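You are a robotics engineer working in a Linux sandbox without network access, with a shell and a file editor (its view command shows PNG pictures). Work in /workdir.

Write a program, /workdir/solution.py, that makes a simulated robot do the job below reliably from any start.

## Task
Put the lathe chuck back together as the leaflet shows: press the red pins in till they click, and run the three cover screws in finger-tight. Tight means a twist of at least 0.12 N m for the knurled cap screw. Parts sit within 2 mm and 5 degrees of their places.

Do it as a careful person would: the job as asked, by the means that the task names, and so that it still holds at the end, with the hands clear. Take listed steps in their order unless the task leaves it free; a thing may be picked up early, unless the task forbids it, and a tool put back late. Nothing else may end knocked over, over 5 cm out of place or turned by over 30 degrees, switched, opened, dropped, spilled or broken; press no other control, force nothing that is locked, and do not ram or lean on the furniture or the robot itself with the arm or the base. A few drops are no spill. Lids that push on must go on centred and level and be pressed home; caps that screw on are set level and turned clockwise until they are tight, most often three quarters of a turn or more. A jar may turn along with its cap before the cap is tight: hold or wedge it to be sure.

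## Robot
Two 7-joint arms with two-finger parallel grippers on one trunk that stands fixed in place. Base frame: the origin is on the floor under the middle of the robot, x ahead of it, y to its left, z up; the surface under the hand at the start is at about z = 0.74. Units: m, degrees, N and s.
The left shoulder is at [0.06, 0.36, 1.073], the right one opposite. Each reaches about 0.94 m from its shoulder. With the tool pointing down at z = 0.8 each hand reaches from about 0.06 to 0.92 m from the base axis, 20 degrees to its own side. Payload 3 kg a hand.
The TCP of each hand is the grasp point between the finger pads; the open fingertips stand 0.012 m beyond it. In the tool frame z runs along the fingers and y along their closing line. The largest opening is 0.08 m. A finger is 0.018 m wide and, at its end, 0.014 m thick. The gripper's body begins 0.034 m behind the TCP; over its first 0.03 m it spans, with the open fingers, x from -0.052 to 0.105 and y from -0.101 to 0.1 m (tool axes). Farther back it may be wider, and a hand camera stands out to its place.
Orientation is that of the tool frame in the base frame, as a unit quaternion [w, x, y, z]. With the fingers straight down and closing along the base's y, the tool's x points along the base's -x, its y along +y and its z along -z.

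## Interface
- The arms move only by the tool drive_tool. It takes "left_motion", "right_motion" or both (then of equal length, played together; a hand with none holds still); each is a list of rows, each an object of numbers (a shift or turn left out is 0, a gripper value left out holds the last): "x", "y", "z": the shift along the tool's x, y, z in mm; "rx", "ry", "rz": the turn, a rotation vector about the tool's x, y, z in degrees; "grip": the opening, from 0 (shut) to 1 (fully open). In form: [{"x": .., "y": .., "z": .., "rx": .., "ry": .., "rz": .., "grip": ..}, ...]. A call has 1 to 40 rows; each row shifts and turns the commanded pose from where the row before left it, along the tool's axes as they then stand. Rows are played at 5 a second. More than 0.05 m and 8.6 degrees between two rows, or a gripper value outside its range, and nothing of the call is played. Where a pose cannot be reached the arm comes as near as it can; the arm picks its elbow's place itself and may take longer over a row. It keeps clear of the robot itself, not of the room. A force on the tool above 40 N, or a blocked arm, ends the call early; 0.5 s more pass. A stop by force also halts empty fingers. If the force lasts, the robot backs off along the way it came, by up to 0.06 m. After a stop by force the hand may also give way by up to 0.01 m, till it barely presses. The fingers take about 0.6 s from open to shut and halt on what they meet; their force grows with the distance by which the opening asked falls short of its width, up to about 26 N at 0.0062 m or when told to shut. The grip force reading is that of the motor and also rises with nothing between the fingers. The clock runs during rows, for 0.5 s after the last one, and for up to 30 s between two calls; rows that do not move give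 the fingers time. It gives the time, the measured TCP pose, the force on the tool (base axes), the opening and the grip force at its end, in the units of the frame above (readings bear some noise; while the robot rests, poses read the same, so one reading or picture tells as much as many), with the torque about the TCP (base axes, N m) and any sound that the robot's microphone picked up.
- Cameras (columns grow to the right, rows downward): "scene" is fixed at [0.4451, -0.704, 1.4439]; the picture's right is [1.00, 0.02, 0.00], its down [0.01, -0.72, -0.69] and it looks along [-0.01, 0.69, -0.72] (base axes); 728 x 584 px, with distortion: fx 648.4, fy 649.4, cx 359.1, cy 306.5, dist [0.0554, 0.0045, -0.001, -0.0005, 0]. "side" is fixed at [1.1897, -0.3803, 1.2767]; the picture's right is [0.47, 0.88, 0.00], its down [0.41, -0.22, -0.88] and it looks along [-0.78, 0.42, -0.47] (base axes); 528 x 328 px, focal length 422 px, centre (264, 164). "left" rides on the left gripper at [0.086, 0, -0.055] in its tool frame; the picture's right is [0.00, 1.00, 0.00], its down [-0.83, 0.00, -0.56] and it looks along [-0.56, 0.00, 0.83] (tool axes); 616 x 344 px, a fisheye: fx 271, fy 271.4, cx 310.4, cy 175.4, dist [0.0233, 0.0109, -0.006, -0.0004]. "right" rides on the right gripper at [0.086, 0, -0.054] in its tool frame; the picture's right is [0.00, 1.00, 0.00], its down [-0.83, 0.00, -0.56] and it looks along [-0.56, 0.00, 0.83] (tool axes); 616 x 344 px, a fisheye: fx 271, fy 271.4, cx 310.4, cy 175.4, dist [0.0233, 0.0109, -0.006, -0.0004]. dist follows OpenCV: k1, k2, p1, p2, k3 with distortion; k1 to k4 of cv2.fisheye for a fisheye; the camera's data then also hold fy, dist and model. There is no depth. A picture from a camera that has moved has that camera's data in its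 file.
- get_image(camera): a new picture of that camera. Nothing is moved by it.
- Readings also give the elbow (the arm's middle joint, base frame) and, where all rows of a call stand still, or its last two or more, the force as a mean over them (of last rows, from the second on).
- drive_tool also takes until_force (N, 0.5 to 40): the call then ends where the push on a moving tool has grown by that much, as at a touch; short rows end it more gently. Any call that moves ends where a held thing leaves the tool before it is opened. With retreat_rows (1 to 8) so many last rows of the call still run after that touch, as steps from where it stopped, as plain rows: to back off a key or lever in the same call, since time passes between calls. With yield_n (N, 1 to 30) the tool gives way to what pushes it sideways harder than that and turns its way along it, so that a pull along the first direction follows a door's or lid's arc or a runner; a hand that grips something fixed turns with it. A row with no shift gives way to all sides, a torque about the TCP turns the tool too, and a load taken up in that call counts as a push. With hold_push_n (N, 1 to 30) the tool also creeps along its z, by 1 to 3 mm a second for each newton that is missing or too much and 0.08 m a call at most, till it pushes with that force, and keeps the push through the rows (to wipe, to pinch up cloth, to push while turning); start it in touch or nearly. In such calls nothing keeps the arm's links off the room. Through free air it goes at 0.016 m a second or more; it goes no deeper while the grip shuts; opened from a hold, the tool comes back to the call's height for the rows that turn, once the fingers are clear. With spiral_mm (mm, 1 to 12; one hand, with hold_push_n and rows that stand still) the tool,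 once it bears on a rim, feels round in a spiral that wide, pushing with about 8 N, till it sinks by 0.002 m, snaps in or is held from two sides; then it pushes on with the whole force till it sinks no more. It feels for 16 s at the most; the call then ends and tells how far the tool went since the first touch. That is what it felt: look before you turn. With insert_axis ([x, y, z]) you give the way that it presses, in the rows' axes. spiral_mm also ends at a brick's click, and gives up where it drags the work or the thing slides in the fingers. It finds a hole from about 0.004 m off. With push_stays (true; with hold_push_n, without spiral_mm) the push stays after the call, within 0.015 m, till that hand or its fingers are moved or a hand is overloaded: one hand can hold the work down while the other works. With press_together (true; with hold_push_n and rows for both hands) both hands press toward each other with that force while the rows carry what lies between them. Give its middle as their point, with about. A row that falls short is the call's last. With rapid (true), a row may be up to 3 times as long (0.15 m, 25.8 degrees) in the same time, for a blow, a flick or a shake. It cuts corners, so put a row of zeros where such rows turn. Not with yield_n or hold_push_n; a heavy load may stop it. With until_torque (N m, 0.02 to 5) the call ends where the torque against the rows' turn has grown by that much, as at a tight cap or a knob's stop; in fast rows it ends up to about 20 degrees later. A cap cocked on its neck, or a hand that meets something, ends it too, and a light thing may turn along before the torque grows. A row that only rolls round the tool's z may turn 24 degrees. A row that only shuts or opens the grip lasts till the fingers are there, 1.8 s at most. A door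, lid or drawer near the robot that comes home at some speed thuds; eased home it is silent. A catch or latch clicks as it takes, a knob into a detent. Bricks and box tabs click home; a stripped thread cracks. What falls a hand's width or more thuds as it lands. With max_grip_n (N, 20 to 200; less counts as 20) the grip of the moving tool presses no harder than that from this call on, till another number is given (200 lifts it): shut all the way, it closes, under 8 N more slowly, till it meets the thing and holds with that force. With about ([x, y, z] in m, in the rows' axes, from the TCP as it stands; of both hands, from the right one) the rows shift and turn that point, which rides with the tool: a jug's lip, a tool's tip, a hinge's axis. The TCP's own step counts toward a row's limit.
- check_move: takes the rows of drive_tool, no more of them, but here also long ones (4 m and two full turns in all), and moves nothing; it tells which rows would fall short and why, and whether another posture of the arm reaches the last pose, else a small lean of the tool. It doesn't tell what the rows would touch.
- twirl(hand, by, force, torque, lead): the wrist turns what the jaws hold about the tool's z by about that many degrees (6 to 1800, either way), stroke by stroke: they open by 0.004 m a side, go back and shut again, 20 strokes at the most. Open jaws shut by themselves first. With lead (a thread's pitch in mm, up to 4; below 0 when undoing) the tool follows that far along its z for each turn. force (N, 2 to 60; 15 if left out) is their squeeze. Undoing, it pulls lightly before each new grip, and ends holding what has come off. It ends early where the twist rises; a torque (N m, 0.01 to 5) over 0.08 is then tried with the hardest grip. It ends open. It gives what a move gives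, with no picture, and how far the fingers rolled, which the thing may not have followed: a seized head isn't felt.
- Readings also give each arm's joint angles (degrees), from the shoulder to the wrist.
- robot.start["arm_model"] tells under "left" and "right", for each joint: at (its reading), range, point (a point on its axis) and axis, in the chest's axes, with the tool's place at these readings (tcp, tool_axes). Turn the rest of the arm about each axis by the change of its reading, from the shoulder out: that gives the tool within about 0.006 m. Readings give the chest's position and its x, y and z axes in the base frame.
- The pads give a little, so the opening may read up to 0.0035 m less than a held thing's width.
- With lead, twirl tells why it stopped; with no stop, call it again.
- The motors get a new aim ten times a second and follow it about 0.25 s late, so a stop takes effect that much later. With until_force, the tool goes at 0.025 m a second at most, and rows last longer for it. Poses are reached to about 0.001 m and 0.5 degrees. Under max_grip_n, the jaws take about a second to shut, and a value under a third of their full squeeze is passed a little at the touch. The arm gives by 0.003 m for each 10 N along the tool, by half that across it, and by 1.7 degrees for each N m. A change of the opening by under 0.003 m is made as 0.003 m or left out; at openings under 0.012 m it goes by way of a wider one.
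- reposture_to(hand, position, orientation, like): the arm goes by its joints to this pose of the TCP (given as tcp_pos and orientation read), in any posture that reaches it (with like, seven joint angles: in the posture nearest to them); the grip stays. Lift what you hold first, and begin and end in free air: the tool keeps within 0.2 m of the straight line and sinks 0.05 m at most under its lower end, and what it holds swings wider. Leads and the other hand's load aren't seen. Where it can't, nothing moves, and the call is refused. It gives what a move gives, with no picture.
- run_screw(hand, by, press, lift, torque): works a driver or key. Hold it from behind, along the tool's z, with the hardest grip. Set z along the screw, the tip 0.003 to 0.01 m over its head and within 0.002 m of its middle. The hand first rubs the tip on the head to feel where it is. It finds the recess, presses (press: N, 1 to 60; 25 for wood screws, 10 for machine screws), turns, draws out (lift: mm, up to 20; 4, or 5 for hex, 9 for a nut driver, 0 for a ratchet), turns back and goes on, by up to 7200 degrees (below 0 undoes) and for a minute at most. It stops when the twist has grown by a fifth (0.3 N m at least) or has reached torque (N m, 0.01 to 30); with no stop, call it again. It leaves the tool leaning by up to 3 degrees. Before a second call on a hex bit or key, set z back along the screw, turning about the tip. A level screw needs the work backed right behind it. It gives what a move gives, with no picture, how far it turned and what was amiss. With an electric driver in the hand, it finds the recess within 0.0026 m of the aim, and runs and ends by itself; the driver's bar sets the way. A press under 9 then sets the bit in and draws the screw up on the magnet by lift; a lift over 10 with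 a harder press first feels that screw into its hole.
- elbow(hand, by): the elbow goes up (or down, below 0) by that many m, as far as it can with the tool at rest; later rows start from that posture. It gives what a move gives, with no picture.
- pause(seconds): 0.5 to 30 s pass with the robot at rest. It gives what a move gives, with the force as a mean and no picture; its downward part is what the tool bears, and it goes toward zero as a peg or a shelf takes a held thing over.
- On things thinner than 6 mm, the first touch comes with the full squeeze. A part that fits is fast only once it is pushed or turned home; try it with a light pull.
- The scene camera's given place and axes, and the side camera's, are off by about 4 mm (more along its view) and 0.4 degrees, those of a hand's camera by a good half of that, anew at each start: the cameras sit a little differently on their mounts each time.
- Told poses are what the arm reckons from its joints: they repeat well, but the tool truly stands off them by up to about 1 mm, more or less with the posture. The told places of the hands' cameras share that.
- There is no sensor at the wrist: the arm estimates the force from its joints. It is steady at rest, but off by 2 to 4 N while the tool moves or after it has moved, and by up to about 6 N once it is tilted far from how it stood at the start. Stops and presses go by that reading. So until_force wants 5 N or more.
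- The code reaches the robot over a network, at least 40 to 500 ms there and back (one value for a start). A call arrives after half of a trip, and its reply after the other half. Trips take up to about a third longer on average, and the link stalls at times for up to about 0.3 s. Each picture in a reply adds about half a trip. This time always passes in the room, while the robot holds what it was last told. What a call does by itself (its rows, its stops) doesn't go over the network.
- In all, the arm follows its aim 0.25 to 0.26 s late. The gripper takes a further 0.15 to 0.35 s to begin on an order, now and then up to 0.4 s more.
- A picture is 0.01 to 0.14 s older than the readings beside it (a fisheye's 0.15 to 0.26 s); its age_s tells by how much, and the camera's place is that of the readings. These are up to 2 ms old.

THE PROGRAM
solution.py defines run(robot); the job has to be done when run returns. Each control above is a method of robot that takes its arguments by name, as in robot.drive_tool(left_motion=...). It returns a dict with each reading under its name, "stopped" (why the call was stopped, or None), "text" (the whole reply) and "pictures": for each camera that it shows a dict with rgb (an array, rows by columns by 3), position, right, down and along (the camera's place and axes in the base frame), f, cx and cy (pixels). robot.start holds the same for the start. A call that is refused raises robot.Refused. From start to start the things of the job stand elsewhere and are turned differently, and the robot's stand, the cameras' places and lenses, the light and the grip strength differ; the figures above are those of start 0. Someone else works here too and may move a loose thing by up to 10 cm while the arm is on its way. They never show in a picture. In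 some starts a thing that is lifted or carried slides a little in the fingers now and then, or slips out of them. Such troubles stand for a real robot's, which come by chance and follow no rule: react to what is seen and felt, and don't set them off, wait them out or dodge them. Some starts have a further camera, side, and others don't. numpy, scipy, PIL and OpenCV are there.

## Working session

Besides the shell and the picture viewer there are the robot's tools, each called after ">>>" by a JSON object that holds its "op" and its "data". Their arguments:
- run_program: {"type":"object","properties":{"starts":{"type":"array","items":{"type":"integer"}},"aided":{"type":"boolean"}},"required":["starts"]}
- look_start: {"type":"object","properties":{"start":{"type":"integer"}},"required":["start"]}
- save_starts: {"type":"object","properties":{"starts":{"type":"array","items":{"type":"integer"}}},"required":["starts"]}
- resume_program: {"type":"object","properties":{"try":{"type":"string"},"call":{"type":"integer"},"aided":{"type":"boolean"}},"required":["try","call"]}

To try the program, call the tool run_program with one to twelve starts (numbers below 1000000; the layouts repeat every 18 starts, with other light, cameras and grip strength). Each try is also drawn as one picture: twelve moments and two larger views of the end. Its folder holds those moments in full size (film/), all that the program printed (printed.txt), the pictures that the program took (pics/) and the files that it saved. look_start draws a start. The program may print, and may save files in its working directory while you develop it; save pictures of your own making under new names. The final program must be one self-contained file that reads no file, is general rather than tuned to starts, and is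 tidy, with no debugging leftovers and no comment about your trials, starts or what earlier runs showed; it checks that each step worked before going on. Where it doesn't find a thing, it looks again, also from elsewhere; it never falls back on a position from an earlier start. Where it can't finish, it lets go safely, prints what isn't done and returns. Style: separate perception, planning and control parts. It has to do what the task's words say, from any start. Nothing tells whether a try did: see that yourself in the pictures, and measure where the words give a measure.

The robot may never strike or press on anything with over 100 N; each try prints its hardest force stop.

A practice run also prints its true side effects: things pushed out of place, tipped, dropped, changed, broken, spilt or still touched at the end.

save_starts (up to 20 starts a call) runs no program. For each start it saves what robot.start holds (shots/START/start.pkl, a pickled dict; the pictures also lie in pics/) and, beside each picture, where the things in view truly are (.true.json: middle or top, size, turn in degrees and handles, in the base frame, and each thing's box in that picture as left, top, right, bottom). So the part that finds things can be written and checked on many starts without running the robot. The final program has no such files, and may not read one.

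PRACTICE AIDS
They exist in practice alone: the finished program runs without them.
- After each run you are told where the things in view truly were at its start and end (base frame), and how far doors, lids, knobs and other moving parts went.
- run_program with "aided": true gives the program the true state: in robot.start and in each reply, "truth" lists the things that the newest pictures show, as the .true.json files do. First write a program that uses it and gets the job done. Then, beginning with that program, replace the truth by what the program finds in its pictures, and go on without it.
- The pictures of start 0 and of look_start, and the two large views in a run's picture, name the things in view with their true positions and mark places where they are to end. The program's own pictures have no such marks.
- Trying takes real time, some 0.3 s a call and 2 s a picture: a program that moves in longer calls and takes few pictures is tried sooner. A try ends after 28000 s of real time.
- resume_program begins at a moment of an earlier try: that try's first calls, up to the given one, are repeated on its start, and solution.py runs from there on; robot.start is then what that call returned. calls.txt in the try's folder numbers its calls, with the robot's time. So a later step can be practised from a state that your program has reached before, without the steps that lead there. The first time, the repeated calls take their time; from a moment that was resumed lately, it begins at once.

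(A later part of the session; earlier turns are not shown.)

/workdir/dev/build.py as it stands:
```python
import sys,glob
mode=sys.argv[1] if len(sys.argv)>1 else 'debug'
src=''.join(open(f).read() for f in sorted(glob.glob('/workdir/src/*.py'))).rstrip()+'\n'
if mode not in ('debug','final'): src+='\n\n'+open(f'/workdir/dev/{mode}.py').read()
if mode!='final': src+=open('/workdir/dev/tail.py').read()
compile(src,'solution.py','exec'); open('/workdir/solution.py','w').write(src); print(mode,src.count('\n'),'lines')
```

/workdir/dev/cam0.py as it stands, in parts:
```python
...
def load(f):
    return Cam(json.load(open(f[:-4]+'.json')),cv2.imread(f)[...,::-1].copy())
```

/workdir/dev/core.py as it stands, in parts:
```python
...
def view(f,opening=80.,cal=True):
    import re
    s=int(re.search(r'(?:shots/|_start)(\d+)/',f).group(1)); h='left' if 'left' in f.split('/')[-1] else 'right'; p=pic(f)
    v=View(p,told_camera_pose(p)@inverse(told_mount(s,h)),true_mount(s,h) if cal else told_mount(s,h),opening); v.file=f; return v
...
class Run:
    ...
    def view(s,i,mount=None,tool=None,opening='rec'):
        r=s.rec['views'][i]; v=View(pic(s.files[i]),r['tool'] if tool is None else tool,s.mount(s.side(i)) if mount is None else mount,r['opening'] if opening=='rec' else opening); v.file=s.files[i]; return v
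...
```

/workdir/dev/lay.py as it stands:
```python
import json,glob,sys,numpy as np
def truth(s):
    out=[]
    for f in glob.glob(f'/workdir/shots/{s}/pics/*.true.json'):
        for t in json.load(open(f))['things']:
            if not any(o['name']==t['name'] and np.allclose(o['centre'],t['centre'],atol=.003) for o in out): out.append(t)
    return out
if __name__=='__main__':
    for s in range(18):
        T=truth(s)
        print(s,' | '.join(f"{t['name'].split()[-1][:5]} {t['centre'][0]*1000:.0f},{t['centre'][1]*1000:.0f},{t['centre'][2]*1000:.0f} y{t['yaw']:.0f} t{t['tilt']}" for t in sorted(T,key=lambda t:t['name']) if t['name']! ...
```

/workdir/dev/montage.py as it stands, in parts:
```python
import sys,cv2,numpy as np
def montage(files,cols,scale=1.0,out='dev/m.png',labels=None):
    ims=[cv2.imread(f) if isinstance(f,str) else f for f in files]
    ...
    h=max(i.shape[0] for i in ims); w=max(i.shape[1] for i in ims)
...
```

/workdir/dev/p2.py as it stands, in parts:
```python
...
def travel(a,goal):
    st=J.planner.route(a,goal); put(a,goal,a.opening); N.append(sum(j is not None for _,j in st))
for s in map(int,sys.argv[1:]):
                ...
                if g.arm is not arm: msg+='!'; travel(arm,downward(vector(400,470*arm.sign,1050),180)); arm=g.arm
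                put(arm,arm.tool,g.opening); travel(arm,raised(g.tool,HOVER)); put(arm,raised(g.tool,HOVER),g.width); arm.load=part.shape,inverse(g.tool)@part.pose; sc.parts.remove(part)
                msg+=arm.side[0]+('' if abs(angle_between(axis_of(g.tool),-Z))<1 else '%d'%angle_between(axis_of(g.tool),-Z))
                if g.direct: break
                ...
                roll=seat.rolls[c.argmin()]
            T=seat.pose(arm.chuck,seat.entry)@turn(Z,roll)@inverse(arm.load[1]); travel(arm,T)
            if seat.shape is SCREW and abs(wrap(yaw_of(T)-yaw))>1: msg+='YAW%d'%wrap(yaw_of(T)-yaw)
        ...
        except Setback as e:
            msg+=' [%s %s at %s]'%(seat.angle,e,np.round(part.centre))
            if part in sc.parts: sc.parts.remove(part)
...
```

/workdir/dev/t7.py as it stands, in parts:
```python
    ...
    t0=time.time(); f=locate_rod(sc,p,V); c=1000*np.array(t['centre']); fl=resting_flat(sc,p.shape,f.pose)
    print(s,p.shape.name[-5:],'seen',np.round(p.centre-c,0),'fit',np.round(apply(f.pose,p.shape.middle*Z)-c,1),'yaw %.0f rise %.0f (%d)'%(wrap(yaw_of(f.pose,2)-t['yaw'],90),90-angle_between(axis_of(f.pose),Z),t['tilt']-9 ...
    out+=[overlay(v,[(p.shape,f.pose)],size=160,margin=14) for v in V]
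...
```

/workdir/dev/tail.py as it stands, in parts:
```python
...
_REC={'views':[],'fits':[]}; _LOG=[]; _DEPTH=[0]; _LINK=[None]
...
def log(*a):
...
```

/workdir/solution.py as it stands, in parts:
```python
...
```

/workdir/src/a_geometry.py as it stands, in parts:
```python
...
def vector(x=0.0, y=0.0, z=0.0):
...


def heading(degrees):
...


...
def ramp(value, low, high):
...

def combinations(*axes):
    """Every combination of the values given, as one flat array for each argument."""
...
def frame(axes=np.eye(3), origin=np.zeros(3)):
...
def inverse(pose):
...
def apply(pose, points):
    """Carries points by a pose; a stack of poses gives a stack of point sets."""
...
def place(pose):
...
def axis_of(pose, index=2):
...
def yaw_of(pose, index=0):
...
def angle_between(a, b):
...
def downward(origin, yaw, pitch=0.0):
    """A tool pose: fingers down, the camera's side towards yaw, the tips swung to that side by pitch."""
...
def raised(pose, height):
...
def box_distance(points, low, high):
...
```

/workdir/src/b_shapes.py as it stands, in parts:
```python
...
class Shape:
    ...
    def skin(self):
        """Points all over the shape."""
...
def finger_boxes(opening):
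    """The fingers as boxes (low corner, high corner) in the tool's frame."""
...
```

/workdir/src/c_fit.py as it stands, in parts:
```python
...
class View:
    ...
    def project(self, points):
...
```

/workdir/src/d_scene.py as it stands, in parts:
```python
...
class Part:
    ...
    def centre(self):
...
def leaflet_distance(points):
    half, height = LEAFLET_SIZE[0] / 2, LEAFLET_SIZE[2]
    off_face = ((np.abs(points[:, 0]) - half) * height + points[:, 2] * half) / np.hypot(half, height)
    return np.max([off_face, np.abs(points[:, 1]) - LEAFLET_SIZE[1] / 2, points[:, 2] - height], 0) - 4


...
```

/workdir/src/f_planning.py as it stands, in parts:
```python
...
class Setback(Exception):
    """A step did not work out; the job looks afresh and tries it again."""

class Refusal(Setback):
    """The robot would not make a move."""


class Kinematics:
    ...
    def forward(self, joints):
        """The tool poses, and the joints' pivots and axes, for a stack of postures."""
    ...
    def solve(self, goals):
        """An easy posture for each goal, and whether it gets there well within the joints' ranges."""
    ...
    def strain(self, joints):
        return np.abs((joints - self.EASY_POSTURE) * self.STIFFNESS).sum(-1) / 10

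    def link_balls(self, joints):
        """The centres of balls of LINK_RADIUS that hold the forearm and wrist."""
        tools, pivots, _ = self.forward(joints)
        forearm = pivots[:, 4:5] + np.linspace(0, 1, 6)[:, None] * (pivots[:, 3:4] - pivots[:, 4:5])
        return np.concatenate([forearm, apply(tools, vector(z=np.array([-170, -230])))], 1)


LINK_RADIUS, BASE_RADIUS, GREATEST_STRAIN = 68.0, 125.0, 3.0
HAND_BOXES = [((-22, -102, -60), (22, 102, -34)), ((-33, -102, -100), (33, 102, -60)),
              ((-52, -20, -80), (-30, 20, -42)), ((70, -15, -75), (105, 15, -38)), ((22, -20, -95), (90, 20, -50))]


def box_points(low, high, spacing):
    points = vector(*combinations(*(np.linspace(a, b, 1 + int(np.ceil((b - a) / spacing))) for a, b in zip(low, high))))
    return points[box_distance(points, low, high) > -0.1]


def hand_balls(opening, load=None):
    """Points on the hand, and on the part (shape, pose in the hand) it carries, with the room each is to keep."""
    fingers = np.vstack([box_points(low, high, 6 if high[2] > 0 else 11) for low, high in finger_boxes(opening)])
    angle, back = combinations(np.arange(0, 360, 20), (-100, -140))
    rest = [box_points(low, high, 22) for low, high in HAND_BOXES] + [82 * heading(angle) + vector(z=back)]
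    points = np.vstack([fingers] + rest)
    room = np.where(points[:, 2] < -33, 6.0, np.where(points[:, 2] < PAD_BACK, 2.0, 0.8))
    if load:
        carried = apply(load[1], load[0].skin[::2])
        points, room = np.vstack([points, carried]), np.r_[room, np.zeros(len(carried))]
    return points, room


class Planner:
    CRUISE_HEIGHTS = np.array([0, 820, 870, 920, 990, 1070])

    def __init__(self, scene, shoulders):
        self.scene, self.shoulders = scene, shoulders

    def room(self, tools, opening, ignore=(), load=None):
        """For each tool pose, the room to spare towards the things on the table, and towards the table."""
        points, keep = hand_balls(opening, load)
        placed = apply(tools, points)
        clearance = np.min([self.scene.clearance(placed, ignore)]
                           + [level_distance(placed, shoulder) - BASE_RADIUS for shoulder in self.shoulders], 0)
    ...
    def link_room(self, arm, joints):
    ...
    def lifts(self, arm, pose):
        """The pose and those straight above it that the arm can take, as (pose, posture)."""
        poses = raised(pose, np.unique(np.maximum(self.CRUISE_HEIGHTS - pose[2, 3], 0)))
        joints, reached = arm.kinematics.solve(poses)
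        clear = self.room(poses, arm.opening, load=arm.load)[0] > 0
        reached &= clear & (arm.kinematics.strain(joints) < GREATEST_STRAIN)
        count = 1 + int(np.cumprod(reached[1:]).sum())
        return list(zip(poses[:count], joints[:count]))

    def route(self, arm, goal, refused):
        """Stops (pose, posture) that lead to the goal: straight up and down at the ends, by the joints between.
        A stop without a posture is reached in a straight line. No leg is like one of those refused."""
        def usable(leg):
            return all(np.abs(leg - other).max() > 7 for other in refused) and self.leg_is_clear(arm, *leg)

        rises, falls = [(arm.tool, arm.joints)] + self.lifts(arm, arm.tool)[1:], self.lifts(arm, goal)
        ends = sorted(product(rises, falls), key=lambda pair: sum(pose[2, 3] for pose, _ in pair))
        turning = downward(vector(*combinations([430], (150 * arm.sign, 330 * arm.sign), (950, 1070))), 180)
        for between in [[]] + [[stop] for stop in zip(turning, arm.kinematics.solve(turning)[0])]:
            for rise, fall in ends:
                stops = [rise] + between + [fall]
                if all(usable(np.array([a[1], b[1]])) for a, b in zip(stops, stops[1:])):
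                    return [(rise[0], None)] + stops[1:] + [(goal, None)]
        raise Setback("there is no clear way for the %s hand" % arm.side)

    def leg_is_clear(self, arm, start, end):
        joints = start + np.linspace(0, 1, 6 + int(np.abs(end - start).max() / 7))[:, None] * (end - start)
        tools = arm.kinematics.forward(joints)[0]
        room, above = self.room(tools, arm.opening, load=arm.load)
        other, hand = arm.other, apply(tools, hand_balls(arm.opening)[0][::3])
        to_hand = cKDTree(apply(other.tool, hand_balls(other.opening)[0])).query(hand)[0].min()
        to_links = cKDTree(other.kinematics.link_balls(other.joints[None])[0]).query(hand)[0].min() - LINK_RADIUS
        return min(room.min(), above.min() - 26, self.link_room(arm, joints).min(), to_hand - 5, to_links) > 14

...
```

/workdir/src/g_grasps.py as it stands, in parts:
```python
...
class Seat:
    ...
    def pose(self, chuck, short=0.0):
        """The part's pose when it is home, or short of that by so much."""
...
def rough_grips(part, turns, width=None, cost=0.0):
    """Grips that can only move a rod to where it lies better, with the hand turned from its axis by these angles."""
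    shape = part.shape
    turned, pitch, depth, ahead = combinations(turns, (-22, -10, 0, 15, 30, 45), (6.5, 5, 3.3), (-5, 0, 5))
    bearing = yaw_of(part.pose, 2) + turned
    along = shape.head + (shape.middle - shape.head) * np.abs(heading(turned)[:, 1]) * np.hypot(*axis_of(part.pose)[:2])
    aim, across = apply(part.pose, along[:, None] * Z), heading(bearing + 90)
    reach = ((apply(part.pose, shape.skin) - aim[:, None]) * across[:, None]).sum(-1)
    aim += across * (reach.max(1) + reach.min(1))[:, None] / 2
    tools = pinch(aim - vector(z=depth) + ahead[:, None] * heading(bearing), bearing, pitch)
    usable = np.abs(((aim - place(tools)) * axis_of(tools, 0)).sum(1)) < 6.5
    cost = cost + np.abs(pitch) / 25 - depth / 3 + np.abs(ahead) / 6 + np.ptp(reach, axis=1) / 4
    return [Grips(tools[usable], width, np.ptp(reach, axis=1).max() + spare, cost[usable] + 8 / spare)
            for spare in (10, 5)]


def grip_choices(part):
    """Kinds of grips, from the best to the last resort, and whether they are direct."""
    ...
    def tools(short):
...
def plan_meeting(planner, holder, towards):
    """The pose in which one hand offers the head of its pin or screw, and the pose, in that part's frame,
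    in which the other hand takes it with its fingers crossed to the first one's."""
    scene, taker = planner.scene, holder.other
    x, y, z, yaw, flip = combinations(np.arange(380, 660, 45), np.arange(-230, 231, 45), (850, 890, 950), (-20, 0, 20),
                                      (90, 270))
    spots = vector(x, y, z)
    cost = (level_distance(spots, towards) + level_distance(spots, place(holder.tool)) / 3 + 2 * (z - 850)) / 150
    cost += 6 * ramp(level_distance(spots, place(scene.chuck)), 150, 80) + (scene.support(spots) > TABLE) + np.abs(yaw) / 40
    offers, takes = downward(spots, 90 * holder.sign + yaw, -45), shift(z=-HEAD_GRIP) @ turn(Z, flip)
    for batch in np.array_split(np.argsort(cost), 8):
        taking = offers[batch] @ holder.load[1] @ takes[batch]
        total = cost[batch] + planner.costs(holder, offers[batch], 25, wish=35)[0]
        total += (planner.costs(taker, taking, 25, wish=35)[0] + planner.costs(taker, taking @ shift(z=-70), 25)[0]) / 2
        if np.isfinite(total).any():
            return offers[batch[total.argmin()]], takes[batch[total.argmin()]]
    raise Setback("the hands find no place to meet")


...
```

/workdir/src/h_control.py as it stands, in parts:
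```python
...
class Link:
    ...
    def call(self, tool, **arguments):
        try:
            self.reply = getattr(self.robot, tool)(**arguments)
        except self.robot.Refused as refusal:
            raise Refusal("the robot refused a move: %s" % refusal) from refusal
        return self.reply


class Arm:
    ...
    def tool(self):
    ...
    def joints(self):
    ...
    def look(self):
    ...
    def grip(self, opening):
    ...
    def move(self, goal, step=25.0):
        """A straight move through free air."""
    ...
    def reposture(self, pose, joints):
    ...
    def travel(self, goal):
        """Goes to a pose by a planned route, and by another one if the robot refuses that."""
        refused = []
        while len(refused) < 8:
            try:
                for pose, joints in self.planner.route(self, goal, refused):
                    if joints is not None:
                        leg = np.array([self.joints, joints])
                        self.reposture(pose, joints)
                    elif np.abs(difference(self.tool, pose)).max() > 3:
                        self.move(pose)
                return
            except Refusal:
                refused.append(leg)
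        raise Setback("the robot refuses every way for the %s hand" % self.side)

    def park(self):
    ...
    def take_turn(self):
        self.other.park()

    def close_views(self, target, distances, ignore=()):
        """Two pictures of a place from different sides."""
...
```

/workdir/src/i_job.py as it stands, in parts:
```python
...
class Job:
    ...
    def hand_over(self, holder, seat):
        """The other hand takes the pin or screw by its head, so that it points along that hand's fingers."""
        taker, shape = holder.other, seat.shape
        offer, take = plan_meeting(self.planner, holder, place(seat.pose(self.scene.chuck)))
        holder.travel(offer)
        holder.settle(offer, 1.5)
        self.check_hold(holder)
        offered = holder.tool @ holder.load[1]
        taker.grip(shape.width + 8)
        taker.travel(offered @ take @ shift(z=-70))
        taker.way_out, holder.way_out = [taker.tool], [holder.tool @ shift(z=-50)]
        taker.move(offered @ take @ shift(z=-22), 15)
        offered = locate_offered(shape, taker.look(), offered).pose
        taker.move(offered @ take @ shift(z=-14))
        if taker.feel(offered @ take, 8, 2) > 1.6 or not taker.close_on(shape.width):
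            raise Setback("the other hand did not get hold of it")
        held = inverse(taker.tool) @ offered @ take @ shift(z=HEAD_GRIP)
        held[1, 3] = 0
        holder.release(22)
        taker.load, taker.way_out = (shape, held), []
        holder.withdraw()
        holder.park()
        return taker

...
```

```bash
cd /workdir/dev && sed -i 's/route(a,goal)/route(a,goal,[])/; s/put(arm,raised(g.tool,HOVER),g.width)/put(arm,raised(g.tool,HOVER),g.width or 18)/; s/msg+=arm.side\[0\]+/msg+=arm.side[0]+("" if g.width else "?")+/; s/seat.pose(arm.chuck,seat.entry)/seat.pose(arm.chuck,seat.entry+5)/' p2.py && (OMP_NUM_THREADS=1 python p2.py 1 3 5 6 7 > p2a.out 2>&1 & OMP_NUM_THREADS=1 python p2.py 9 11 16 17 0 > p2b.out 2>&1; wait; cat p2a.out p2b.out)
```

```text
1 l l r r r [240 there is no clear way for the right hand at [ 584. -232.  761.]] r?v0r r r l  [60 no hand can get at the screw at [703.  92. 748.]] rs240 rs240 t39
3 l l r r r [240 there is no clear way for the right hand at [ 451. -285.  761.]] r?v0r r !l l  [60 no hand can get at the screw at [620.  30. 748.]] rs240 rs240 t40
5 l l r r r rv0r r?15v0r r l r22v0rs240 r30v0rv0rs240 rv0rs240 t57
6 l l r r r r?v0r r?10v0r !l l  [60 no hand can get at the screw at [741.  16. 748.]] rs240 r?10v0rs240 t43
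7 l l r r r r22v0r !l?v0l  [240 no hand can get at the red pin at [609.  53. 746.]] l15 r?10v0rs240 rv0rs240 !l30v0ls240 t48
9 l l r r r  [0 no hand can get at the red pin at [639. 129. 746.]] r?v0r r l rv10rs240 r45v19rs240 rs240 t47
11 l l r r r [240 there is no clear way for the right hand at [ 446. -302.  761.]] r10v0r !l rv0r l r10v0rs240 rv0rs240 rv0rs240 t53
16 l l r r r r?22v0r !l r?45v0r l rv0rs240 r?15v0rs240 rs240 t52
17 l l r13 r r !l r22v0r r l rv0rs240 rv0rs240 rv0rs240 t45
0 l l15 r r r r15v0r r r l lv0ls240 !ls240 rs240 t34
```

```bash
cd /workdir && cat > dev/x3.py <<'E'
def run(robot):
    J=Job(robot); L,R=J.arms
    def go(a,p): a.reposture(p,a.kinematics.solve(p[None])[0][0])
    L.look(); L.look(); R.look(); R.look()
    t=downward(np.zeros(3),-90,-56); t=frame(origin=vector(500,-190,1080)-place(t@CAMERA_MOUNT))@t
    go(R,t); L.grip(25)
    for yaw in (180,225,270,135,90,45,0):
        go(L,downward(vector(500,110,1020),yaw)); log('POSE',list(L.tool.ravel())); _REC.setdefault('L',[]).append((L.tool,L.joints)); R.look()
E
python dev/build.py x3
```

```text
x3 1812 lines
```

>>> {"op": "run_program", "data": {"starts": [0]}}

```text
start 0: the program ran to its end; ended at 25 s after 20 calls; force stops 0; side effects: none; picture: runs/019_start0/film.png
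truly, at the start (base frame, m): scroll gear middle [0.609, 0.278, 0.752], turned 50.0 degrees; thrust ring middle [0.364, 0.267, 0.744], turned 50.0 degrees; back cover middle [0.561, 0.497, 0.75], turned -104.0 degrees; pinion middle [0.37, -0.135, 0.761], turned -77.0 degrees; pinion middle [0.384, -0.198, 0.761], turned -77.0 degrees; pinion middle [0.399, -0.262, 0.761], turned -77.0 degrees; retaining pin middle [0.571, -0.294, 0.746], turned -95.0 degrees; knurled cap screw middle [0.669, 0.166, 0.748], turned 59.0 degrees; retaining pin middle [0.684, -0.002, 0.746], turned -132.0 degrees; knurled cap screw middle [0.357, -0.034, 0.748], turned 94.0 degrees; retaining pin middle [0.64, -0.072, 0.746], turned -151.0 degrees; knurled cap screw middle [0.487, -0.352, 0.748], turned 40.0 degrees; parts block middle [0.427, -0.188, 0.749], turned -77.0 degrees; leaflet middle [0.845, 0.052, 0.873], turned -80.0 degrees
truly, at the end (base frame, m): scroll gear middle [0.609, 0.278, 0.752], turned 50.0 degrees; thrust ring middle [0.364, 0.267, 0.744], turned 50.0 degrees; back cover middle [0.561, 0.497, 0.75], turned -104.0 degrees; pinion middle [0.37, -0.135, 0.761], turned -77.0 degrees; pinion middle [0.384, -0.198, 0.761], turned -77.0 degrees; pinion middle [0.399, -0.262, 0.761], turned -77.0 degrees; retaining pin middle [0.571, -0.294, 0.746], turned -95.0 degrees; knurled cap screw middle [0.669, 0.166, 0.748], turned 59.0 degrees; retaining pin middle [0.684, -0.002, 0.746], turned -132.0 degrees; knurled cap screw middle [0.357, -0.034, 0.748], turned 94.0 degrees; retaining pin middle [0.64, -0.072, 0.746], turned -151.0 degrees; knurled cap screw middle [0.487, -0.352, 0.748], turned 40.0 degrees; parts block middle [0.427, -0.188, 0.749], turned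 -77.0 degrees; leaflet middle [0.845, 0.052, 0.873], turned -80.0 degrees
cpu 0 calls 20 pics 11
```

```bash
cd /workdir/dev && cat > h1.py <<'E'
from core import *
R=Run('019_start0'); out=[]
for k,(T,j) in enumerate(R.rec['L']):
    if k not in (0,3,4,6): continue
    v=R.view(4+k)
    # resample on the vertical plane through the tool axis, facing the camera
    s=2.4; a,b=np.meshgrid(np.arange(-130,130,1/s),np.arange(230,-20,-1/s))
    P=place(T)+vector(a,0,b); im=cv2.remap(cv2.imread(v.file),*np.moveaxis(v.project(P).astype(np.float32),-1,0),cv2.INTER_CUBIC)
    im=(255*(im/255.)**.8).astype(np.uint8); eye=place(v.pose)
    def px(Q):
        t=(T[1,3]-eye[1])/(Q[:,1]-eye[1]); W=eye+t[:,None]*(Q-eye)-place(T); return np.c_[(W[:,0]+130)*s,(230-W[:,2])*s]
    for lo,hi in list(HAND_BOXES)+list(finger_boxes(25)):
        c=px(apply(T,vector(*combinations(*zip(lo,hi))))); cv2.polylines(im,[cv2.convexHull(c.round().astype(np.int32))],True,(0,0,255),1,cv2.LINE_AA)
    an,back=combinations(np.arange(0,360,20),(-100,-140)); cv2.polylines(im,[cv2.convexHull(px(apply(T,82*heading(an)+vector(z=back))).round().astype(np.int32))],True,(0,255,0),1,cv2.LINE_AA)
    cv2.putText(im,'yaw %.0f'%yaw_of(T),(5,20),0,.6,(0,255,255),2); out.append(im)
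montage(out,2,1,'m1.png')
E
python h1.py
```

```text
(no output)
```

View /workdir/dev/m1.png

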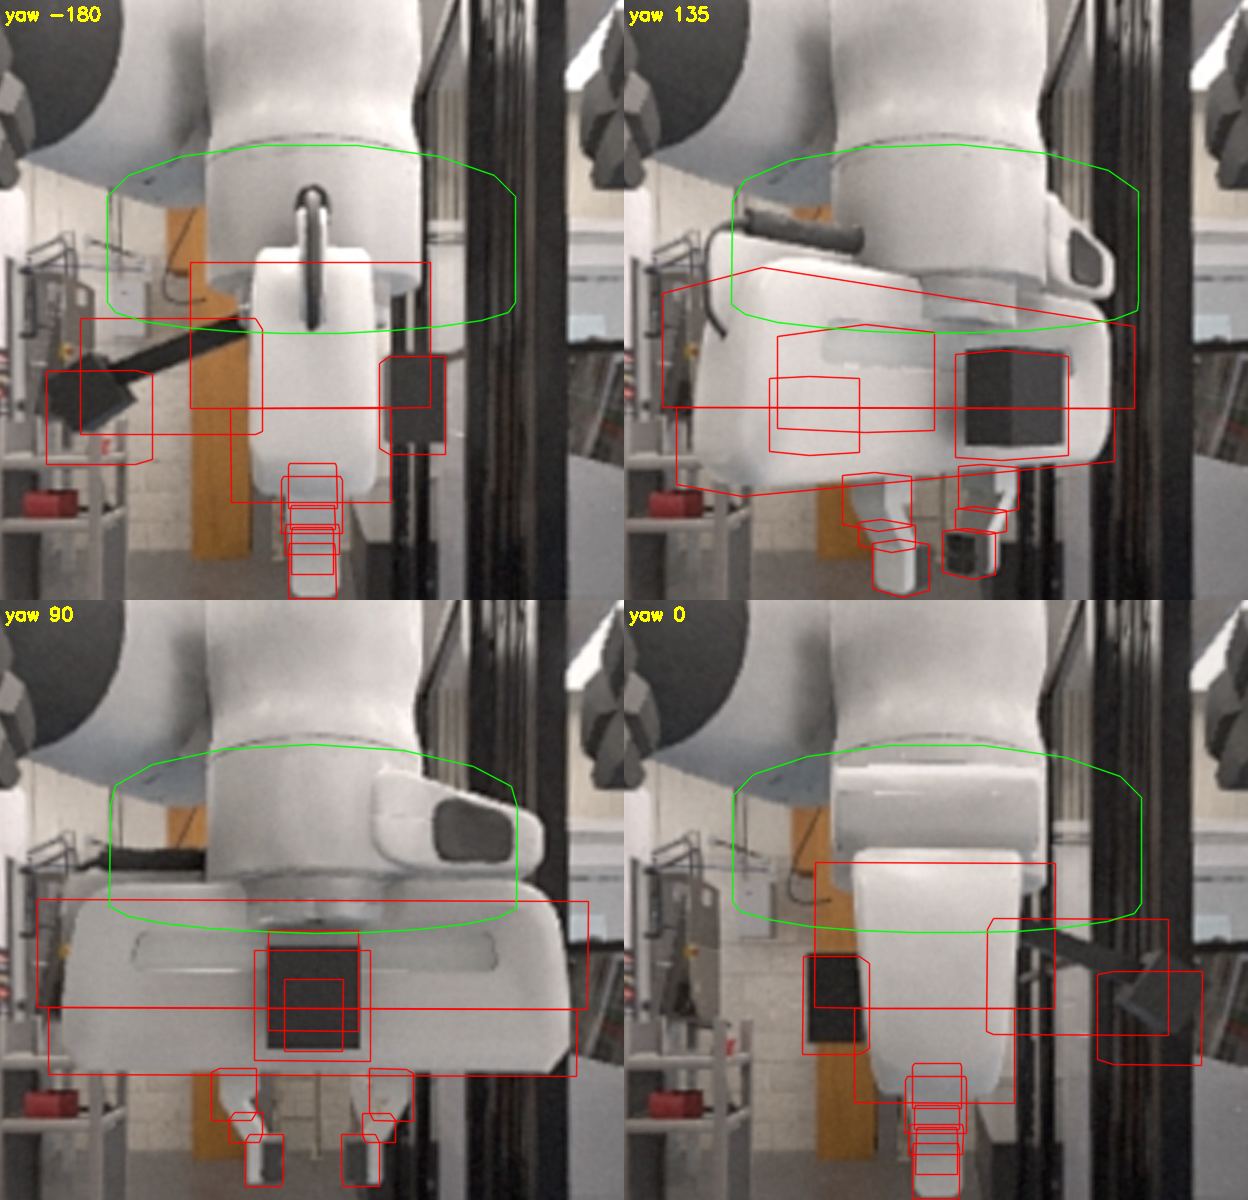

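```bash
cd /workdir && cat > dev/ed.py <<'E'
def sub(p,*pairs):
    p='/workdir/'+p; s=open(p).read()
    for a,b in pairs:
        assert s.count(a)==1,(p,a,s.count(a)); s=s.replace(a,b)
    open(p,'w').write(s)
def between(p,a,b,new):
    p='/workdir/'+p; s=open(p).read(); i=s.index(a); j=s.index(b,i) if b else len(s); open(p,'w').write(s[:i]+new+s[j:])
E
cd dev && python - <<'E'
from ed import *
between('src/f_planning.py','    def link_balls','class Planner','''    def link_balls(self, joints):
        """The centres of balls of LINK_RADIUS that hold the forearm."""
        pivots = self.forward(joints)[1]
        return pivots[:, 4:5] + np.linspace(0, 1, 6)[:, None] * (pivots[:, 3:4] - pivots[:, 4:5])


LINK_RADIUS, WRIST_RADIUS, BASE_RADIUS, GREATEST_STRAIN = 68.0, 47.0, 125.0, 3.0
# The gripper's body, the camera on its strut, and what stands out from the wrist, in the tool's frame.
HAND_BOXES = [((-21, -102, -55), (21, 102, -35)), ((-27, -102, -126), (27, 102, -55)),
              ((-52, -19, -78), (-27, 19, -44)), ((72, -13, -84), (108, 13, -49)), ((27, -6, -98), (72, 6, -69)),
              ((-33, -40, -110), (33, 40, -78)), ((-33, 30, -157), (33, 94, -112))]


def box_points(low, high, spacing):
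    counts = 1 + np.ceil(np.subtract(high, low) / spacing).astype(int)
    points = vector(*combinations(*map(np.linspace, low, high, counts)))
    return points[box_distance(points, low, high) > -0.1]


def hand_balls(opening, load=None):
    """Points on the hand, and on the part (shape, pose in the hand) it carries, with the room each is to keep."""
    fingers = np.vstack([box_points(low, high, 6 if high[2] > 0 else 11) for low, high in finger_boxes(opening)])
    angle, back = combinations(np.arange(0, 360, 30), np.linspace(-110, -260, 5))
    rest = [box_points(low, high, 19 if high[2] > -50 else 36) for low, high in HAND_BOXES]
    points = np.vstack([fingers] + rest + [WRIST_RADIUS * heading(angle) + vector(z=back)])
    room = np.interp(points[:, 2], (-200, -35, -34, PAD_BACK - 1, PAD_BACK), (8, 4, 2, 2, 0.8))
    if load:
        carried = apply(load[1], load[0].skin[::2])
        points, room = np.vstack([points, carried]), np.r_[room, np.zeros(len(carried))]
    return points, room


''')
sub('src/f_planning.py',('''        other, hand = arm.other, apply(tools, hand_balls(arm.opening)[0][::3])''','''        other, hand = arm.other, apply(tools, hand_balls(arm.opening)[0][::2])'''))
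E
(OMP_NUM_THREADS=1 python p2.py 1 3 5 6 7 > p2a.out 2>&1 & OMP_NUM_THREADS=1 python p2.py 9 11 16 17 0 > p2b.out 2>&1; wait; cat p2a.out p2b.out)
```

```text
1 l l r r r [240 there is no clear way for the right hand at [ 584. -232.  761.]] r?v0r r r l !l15v0ls240 rs240 rs240 t40
3 l l r r r [240 there is no clear way for the right hand at [ 451. -285.  761.]] r?v0r r !l l  [60 no hand can get at the screw at [620.  30. 748.]] rs240 rs240 t45
5 l l r r r r r?15v0r r l r22v0rs240 r22 [180 there is no clear way for the right hand at [ 313. -330.  748.]] r [300 there is no clear way for the right hand at [ 589. -398.  747.]] t49
6 l l r r r r?v0r r?10v0r !l l !l?15v0ls240 rs240 r?10v0rs240 t50
7 l l r r r r22v0r !l?v0l r?v0r l15 r?10v0rs240 rv0rs240 rs240 t58
9 l l r r r  [0 no hand can get at the red pin at [639. 129. 746.]] r?v0r r l rv5rs240 r45v14rs240 rs240 t48
11 l l r r r [240 there is no clear way for the right hand at [ 446. -302.  761.]] r !l rv0r l rv0rs240 rv0rs240 rv0rs240 t57
16 l l r r r r?22v0r !l r?45v0r l rv0rs240 r?15v0rs240 rs240 t53
17 l l r7 r r !l r22v0r r l rv0rs240 rv0rs240 rv0rs240 t50
0 l l15 r r r rv0r r r l lv0ls240 !ls240 rs240 t40
```

```bash
cd /workdir/dev && cat > p3.py <<'E'
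import re,sys
src=open('p2.py').read().replace("            msg+=' [%s %s at %s]'","            DBG(e,locals()); msg+=' [%s %s at %s]'")
def DBG(e,L):
    import traceback; tb=e.__traceback__
    while tb.tb_next: tb=tb.tb_next
    f=tb.tb_frame.f_locals; P=L['P']
    if 'rises' in f:
        a=f['arm']; print('route',a.side,'from',place(a.tool),yaw_of(a.tool),'to',place(f['goal']),yaw_of(f['goal']))
        for nm in ('rises','falls'): print(' ',nm,[(int(p[2,3]),j.round().astype(int).tolist(),round(float(P.room(p[None],a.opening,load=a.load)[0][0])),round(float(P.link_room(a,j[None])[0]))) for p,j in f[nm]])
    else:
        part=f['part']; print('grasp',part.centre,yaw_of(part.pose,2),'chuck',place(P.scene.chuck),'leaflet d',leaflet_distance(apply(inverse(P.scene.leaflet),part.centre[None])))
        for d,fam in grip_choices(part):
            for g in fam:
                r=P.room(g.tools,g.opening,[part]); m=np.minimum(r[0],r[1]+50*(r[1]>-.1)); i=m.argmax(); print('  ',d,round(g.opening),len(m),'best room %.1f'%m[i],'yaw %.0f'%yaw_of(g.tools[i]),'lean %.0f'%angle_between(axis_of(g.tools[i]),-Z),'n free',(m>0).sum())
exec(src)
E
(OMP_NUM_THREADS=1 python p3.py 3 9 > p2a.out 2>&1 & OMP_NUM_THREADS=1 python p3.py 5 11 > p2b.out 2>&1; wait; cat p2a.out p2b.out | cut -c1-330)
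```

```text
route right from [ 433.7 -285.   814.6] 0.0 to [409.7  -54.44 802.6 ] 60.00000000000002
  rises [(814, [9, 7, 2, 159, -1, 14, -168], 41, 132), (820, [8, 6, 3, 159, -1, 15, -168], 46, 132), (870, [8, -4, 3, 160, 1, 24, -169], 96, 132), (920, [8, -13, 3, 159, 1, 34, -170], 146, 132), (990, [8, -23, 3, 155, 2, 47, -170], 192, 132), (1070, [9, -29, 3, 148, 1, 61, -170], 192, 132)]
  falls [(802, [24, 19, 14, 143, -14, 19, -189], 11, 132), (820, [24, 16, 16, 144, -12, 21, -190], 11, 132)]
grasp [620.   30.  748.1] 50.0 chuck [470.  50. 810.] leaflet d [42.83]
   True 20 1 best room -40.7 yaw 50 lean 0 n free 0
   True 14 1 best room -40.7 yaw 50 lean 0 n free 0
   False 28 248 best room -9.6 yaw 38 lean 15 n free 0
   False 23 248 best room -9.6 yaw 38 lean 15 n free 0
   False 33 84 best room -3.6 yaw -40 lean 30 n free 0
   False 28 84 best room -3.6 yaw -40 lean 30 n free 0
   False 36 915 best room -1.8 yaw 20 lean 30 n free 0
   False 31 915 best room -1.8 yaw 20 lean 30 n free 0
3 l l r r r [240 there is no clear way for the right hand at [ 451. -285.  761.]] r?v0r r !l l  [60 no hand can get at the screw at [620.  30. 748.]] rs240 rs240 t40
grasp [639.   129.   746.15] -149.0 chuck [520. 100. 810.] leaflet d [45.56]
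   True 18 1 best room -12.1 yaw -149 lean 0 n free 0
   True 12 1 best room -12.1 yaw -149 lean 0 n free 0
   False 24 248 best room -7.9 yaw -161 lean 0 n free 0
   False 19 248 best room -7.9 yaw -161 lean 0 n free 0
   False 31 83 best room -13.1 yaw -59 lean 45 n free 0
   False 26 83 best room -13.1 yaw -59 lean 45 n free 0
   False 32 912 best room -4.6 yaw -179 lean 15 n free 0
   False 27 912 best room -4.6 yaw -179 lean 15 n free 0
9 l l r r r  [0 no hand can get at the red pin at [639. 129. 746.]] r?v0r r l rv5rs240 r45v14rs240 rs240 t42
route right from [ 318.76 -331.39  801.1 ] -1.0000000000000027 to [ 600.   -280.    800.72] 29.999999999999996
  rises [(801, [5, 3, 0, 166, 4, 34, -178], 46, 132), (820, [5, -2, 0, 166, 4, 38, -177], 65, 132), (870, [5, -13, 0, 166, 3, 49, -176], 98, 132), (920, [5, -23, 0, 165, 3, 60, -176], 98, 132), (990, [5, -32, 0, 160, 2, 74, -175], 98, 132), (1070, [6, -38, -1, 152, 2, 88, -174], 98, 132)]
  falls [(800, [9, 34, 1, 110, -9, 57, -193], 9, 83), (820, [9, 32, 1, 110, -9, 59, -193], 9, 90), (870, [9, 27, 2, 111, -9, 64, -194], 9, 132), (920, [9, 22, 2, 110, -8, 70, -195], 9, 132)]
route right from [ 590.01 -397.39  800.6 ] 129.99999999999997 to [ 600.   -280.    801.19] 29.999999999999996
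  rises [(800, [0, 25, -4, 130, 4, 24, 43], 31, 132), (820, [0, 23, -4, 131, 4, 27, 43], 50, 132), (870, [0, 16, -4, 131, 2, 33, 44], 100, 132), (920, [0, 10, -4, 131, 1, 40, 45], 149, 132), (990, [0, 3, -4, 128, 0, 49, 46], 192, 132), (1070, [1, -3, -5, 122, 0, 61, 46], 192, 132)]
  falls [(801, [9, 33, 1, 113, -9, 53, -194], 9, 93), (820, [9, 30, 1, 113, -9, 55, -194], 9, 100), (870, [9, 25, 2, 113, -8, 60, -195], 9, 132)]
5 l l r r r r r?15v0r r l r22v0rs240 r22 [180 there is no clear way for the right hand at [ 313. -330.  748.]] r [300 there is no clear way for the right hand at [ 589. -398.  747.]] t47
route right from [ 428.7 -302.   814.6] 0.0 to [409.7  -54.44 802.6 ] 60.00000000000002
  rises [(814, [7, 7, 1, 160, -1, 13, -171], 41, 132), (820, [7, 5, 1, 161, -1, 14, -171], 46, 132), (870, [7, -5, 2, 161, 0, 24, -171], 96, 132), (920, [7, -14, 2, 160, 1, 34, -172], 146, 132), (990, [7, -24, 2, 157, 1, 48, -172], 189, 132), (1070, [7, -31, 1, 149, 1, 62, -172], 189, 132)]
  falls [(802, [24, 19, 14, 143, -14, 19, -189], 11, 132), (820, [24, 16, 16, 144, -12, 21, -190], 11, 132)]
11 l l r r r [240 there is no clear way for the right hand at [ 446. -302.  761.]] r !l rv0r l rv0rs240 rv0rs240 rv0rs240 t50
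```

```bash
cd /workdir/dev && python - <<'E'
from ed import *
sub('src/f_planning.py',('(8, 4, 2, 2, 0.8)','(8, 3, 2, 2, 0.8)'),
('''        return np.abs((joints - self.EASY_POSTURE) * self.STIFFNESS).sum(-1) / 10
''','''        roll_left = np.abs(joints[..., 6, None] - self.limits[6]).min(-1)
        return np.abs((joints - self.EASY_POSTURE) * self.STIFFNESS).sum(-1) / 10 + 0.8 * ramp(roll_left, 40, 14)
'''),
('''        poses = raised(pose, np.unique(np.maximum(self.CRUISE_HEIGHTS - pose[2, 3], 0)))
''','''        poses = raised(pose, np.array([0, 25, 50, 80, 130, 200, 280]))
        poses = poses[poses[:, 2, 3] <= max(pose[2, 3], 1100)]
'''),
('''    CRUISE_HEIGHTS = np.array([0, 820, 870, 920, 990, 1070])

''',''),
('''            return all(np.abs(leg - other).max() > 7 for other in refused) and self.leg_is_clear(arm, *leg)
''','''            return all(np.abs(leg - other).max() > 7 for other in refused) and self.leg_room(arm, *leg) > margin
'''),
('''        for between in [[]] + [[stop] for stop in zip(turning, arm.kinematics.solve(turning)[0])]:
''','''        detours = [[]] + [[stop] for stop in zip(turning, arm.kinematics.solve(turning)[0])]
        for margin, between in product((15, 6), detours):
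'''),
('def leg_is_clear(','def leg_room('),
('to_hand - 5, to_links) > 14','to_hand - 10, to_links)'),
('above.min() - 26','above.min() - 15'))
sub('src/d_scene.py',('points[:, 2] - height], 0) - 4','points[:, 2] - height], 0) - 2'))
sub('src/g_grasps.py',('(-22, -10, 0, 15, 30, 45), (6.5, 5, 3.3)','(-22, -11, 0, 6, 12, 18, 25, 34, 45), (6.5, 5, 3.3)'))
E
(OMP_NUM_THREADS=1 python p3.py 3 9 1 2 4 6 8 10 12 > p2a.out 2>&1 & OMP_NUM_THREADS=1 python p3.py 5 11 7 13 14 15 16 17 0 > p2b.out 2>&1; wait; cat p2a.out p2b.out | cut -c1-330)
```

```text
3 l l r r r r?v0r r !l l r?12v0rs240 rs240 rs240 t47
9 l l r r r !l?12v0l r?v0r r l rv4rs240 r34v24rs240 rs240 t54
1 l l r r r r?v0r r r l !l18v0ls240 rs240 rs240 t42
route right from [412.91 141.78 885.36] -110.0 to [ 400. -470. 1050.] 180.0
  rises [(885, [22, 31, 28, 136, -14, -25, -14], 65, 132), (910, [19, 27, 31, 136, -16, -22, -11], 84, 132), (935, [14, 25, 37, 137, -14, -19, -12], 102, 132)]
  falls [(1050, [-7, -34, -10, 154, -7, 59, -13], 122, 132), (1075, [-7, -35, -10, 151, -7, 64, -12], 122, 132), (1100, [-6, -36, -10, 148, -7, 68, -12], 122, 132)]
route right from [412.91 141.78 885.36] -110.0 to [ 400. -470. 1050.] 180.0
  rises [(885, [22, 31, 28, 136, -14, -25, -14], 65, 132), (910, [19, 27, 31, 136, -16, -22, -11], 84, 132), (935, [14, 25, 37, 137, -14, -19, -12], 102, 132)]
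  falls [(1050, [-7, -34, -10, 154, -7, 59, -13], 122, 132), (1075, [-7, -35, -10, 151, -7, 64, -12], 122, 132), (1100, [-6, -36, -10, 148, -7, 68, -12], 122, 132)]
2 l l r r r r?v0r r r12v0r l r [60 there is no clear way for the right hand at [361. -12. 748.]] r [180 there is no clear way for the right hand at [334. 118. 748.]] rs240 t48
4 l r r r r r r r l rs240 r?v0rs240 rs240 t37
6 l l r r r r?v0r r?11v0r !l l !l12v0ls240 rs240 r?11v0rs240 t48
8 l l30 r r r !l r r l r11v0rs240 rs240 rs240 t36
10 l l r r r r12v0r r r l r?v0rs240 rv0rs240 rs240 t49
12 l l r r r r?v0r r rv0r l r?v0rs240 rs240 rs240 t44
5 l l r r r r r?6v0r r l r22v0rs240 r25v0rv0rs240 rv0rs240 t65
11 l l r r r r !l rv0r l rv0rs240 rs240 rv0rs240 t51
7 l l r r r r22v0r !l?v0l r6v0r l15 r?v0rs240 rv0rs240 rs240 t62
13 l r r r r r?45v0r r?11v0r r l rv0rs240 r?v0rs240 r?v0rs240 t60
14 l l !l r r r?v0r r?v0r rv0r l rv0rs240 rv0rs240 r?11v0rs240 t61
15 l l r r7 r r r?v0r r l r?v0rs240 rv0rs240 rv0rs240 t53
16 l l r r r r?18v0r !l r?45v0r l rv0rs240 r?18v0rs240 rs240 t56
17 l l r7 r r !l r25v0r r l rv0rs240 rv0rs240 rv0rs240 t52
0 l l15 r r r rv0r r r l lv0ls240 !ls240 rs240 t40
```

```bash
cd /workdir/dev && python - <<'E'
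from ed import *
sub('src/f_planning.py',
('''class Refusal(Setback):
    """The robot would not make a move."""
''','''class NoWay(Setback):
    """A move was not begun, for want of a route or because the robot refused it."""
'''),
('raise Setback("there is no clear way','raise NoWay("there is no clear way'))
sub('src/h_control.py',('raise Refusal(','raise NoWay('),
('''            try:
                for pose, joints in self.planner.route(self, goal, refused):
''','''            stops, leg = self.planner.route(self, goal, refused), np.zeros((2, 7))
            try:
                for pose, joints in stops:
'''),
('except Refusal:','except NoWay:'),('raise Setback("the robot refuses every','raise NoWay("the robot refuses every'),
('''        self.other.park()

''','''        """Has the other hand make room; if this one hems it in, this one leaves first."""
        try:
            self.other.park()
        except NoWay:
            self.park()
            self.other.park()

'''))
sub('src/i_job.py',('''        holder.park()
''','''        taker.take_turn()
'''))
sub('src/g_grasps.py',('np.arange(-230, 231, 45), (850, 890, 950), (-20, 0, 20),\n                                      (90, 270))','holder.sign * np.arange(-90, 231, 40), (850, 890, 950),\n                                      (-20, 0, 20), (90, 270))'))
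E
cd .. && python dev/build.py debug
```

```text
debug 1811 lines
```

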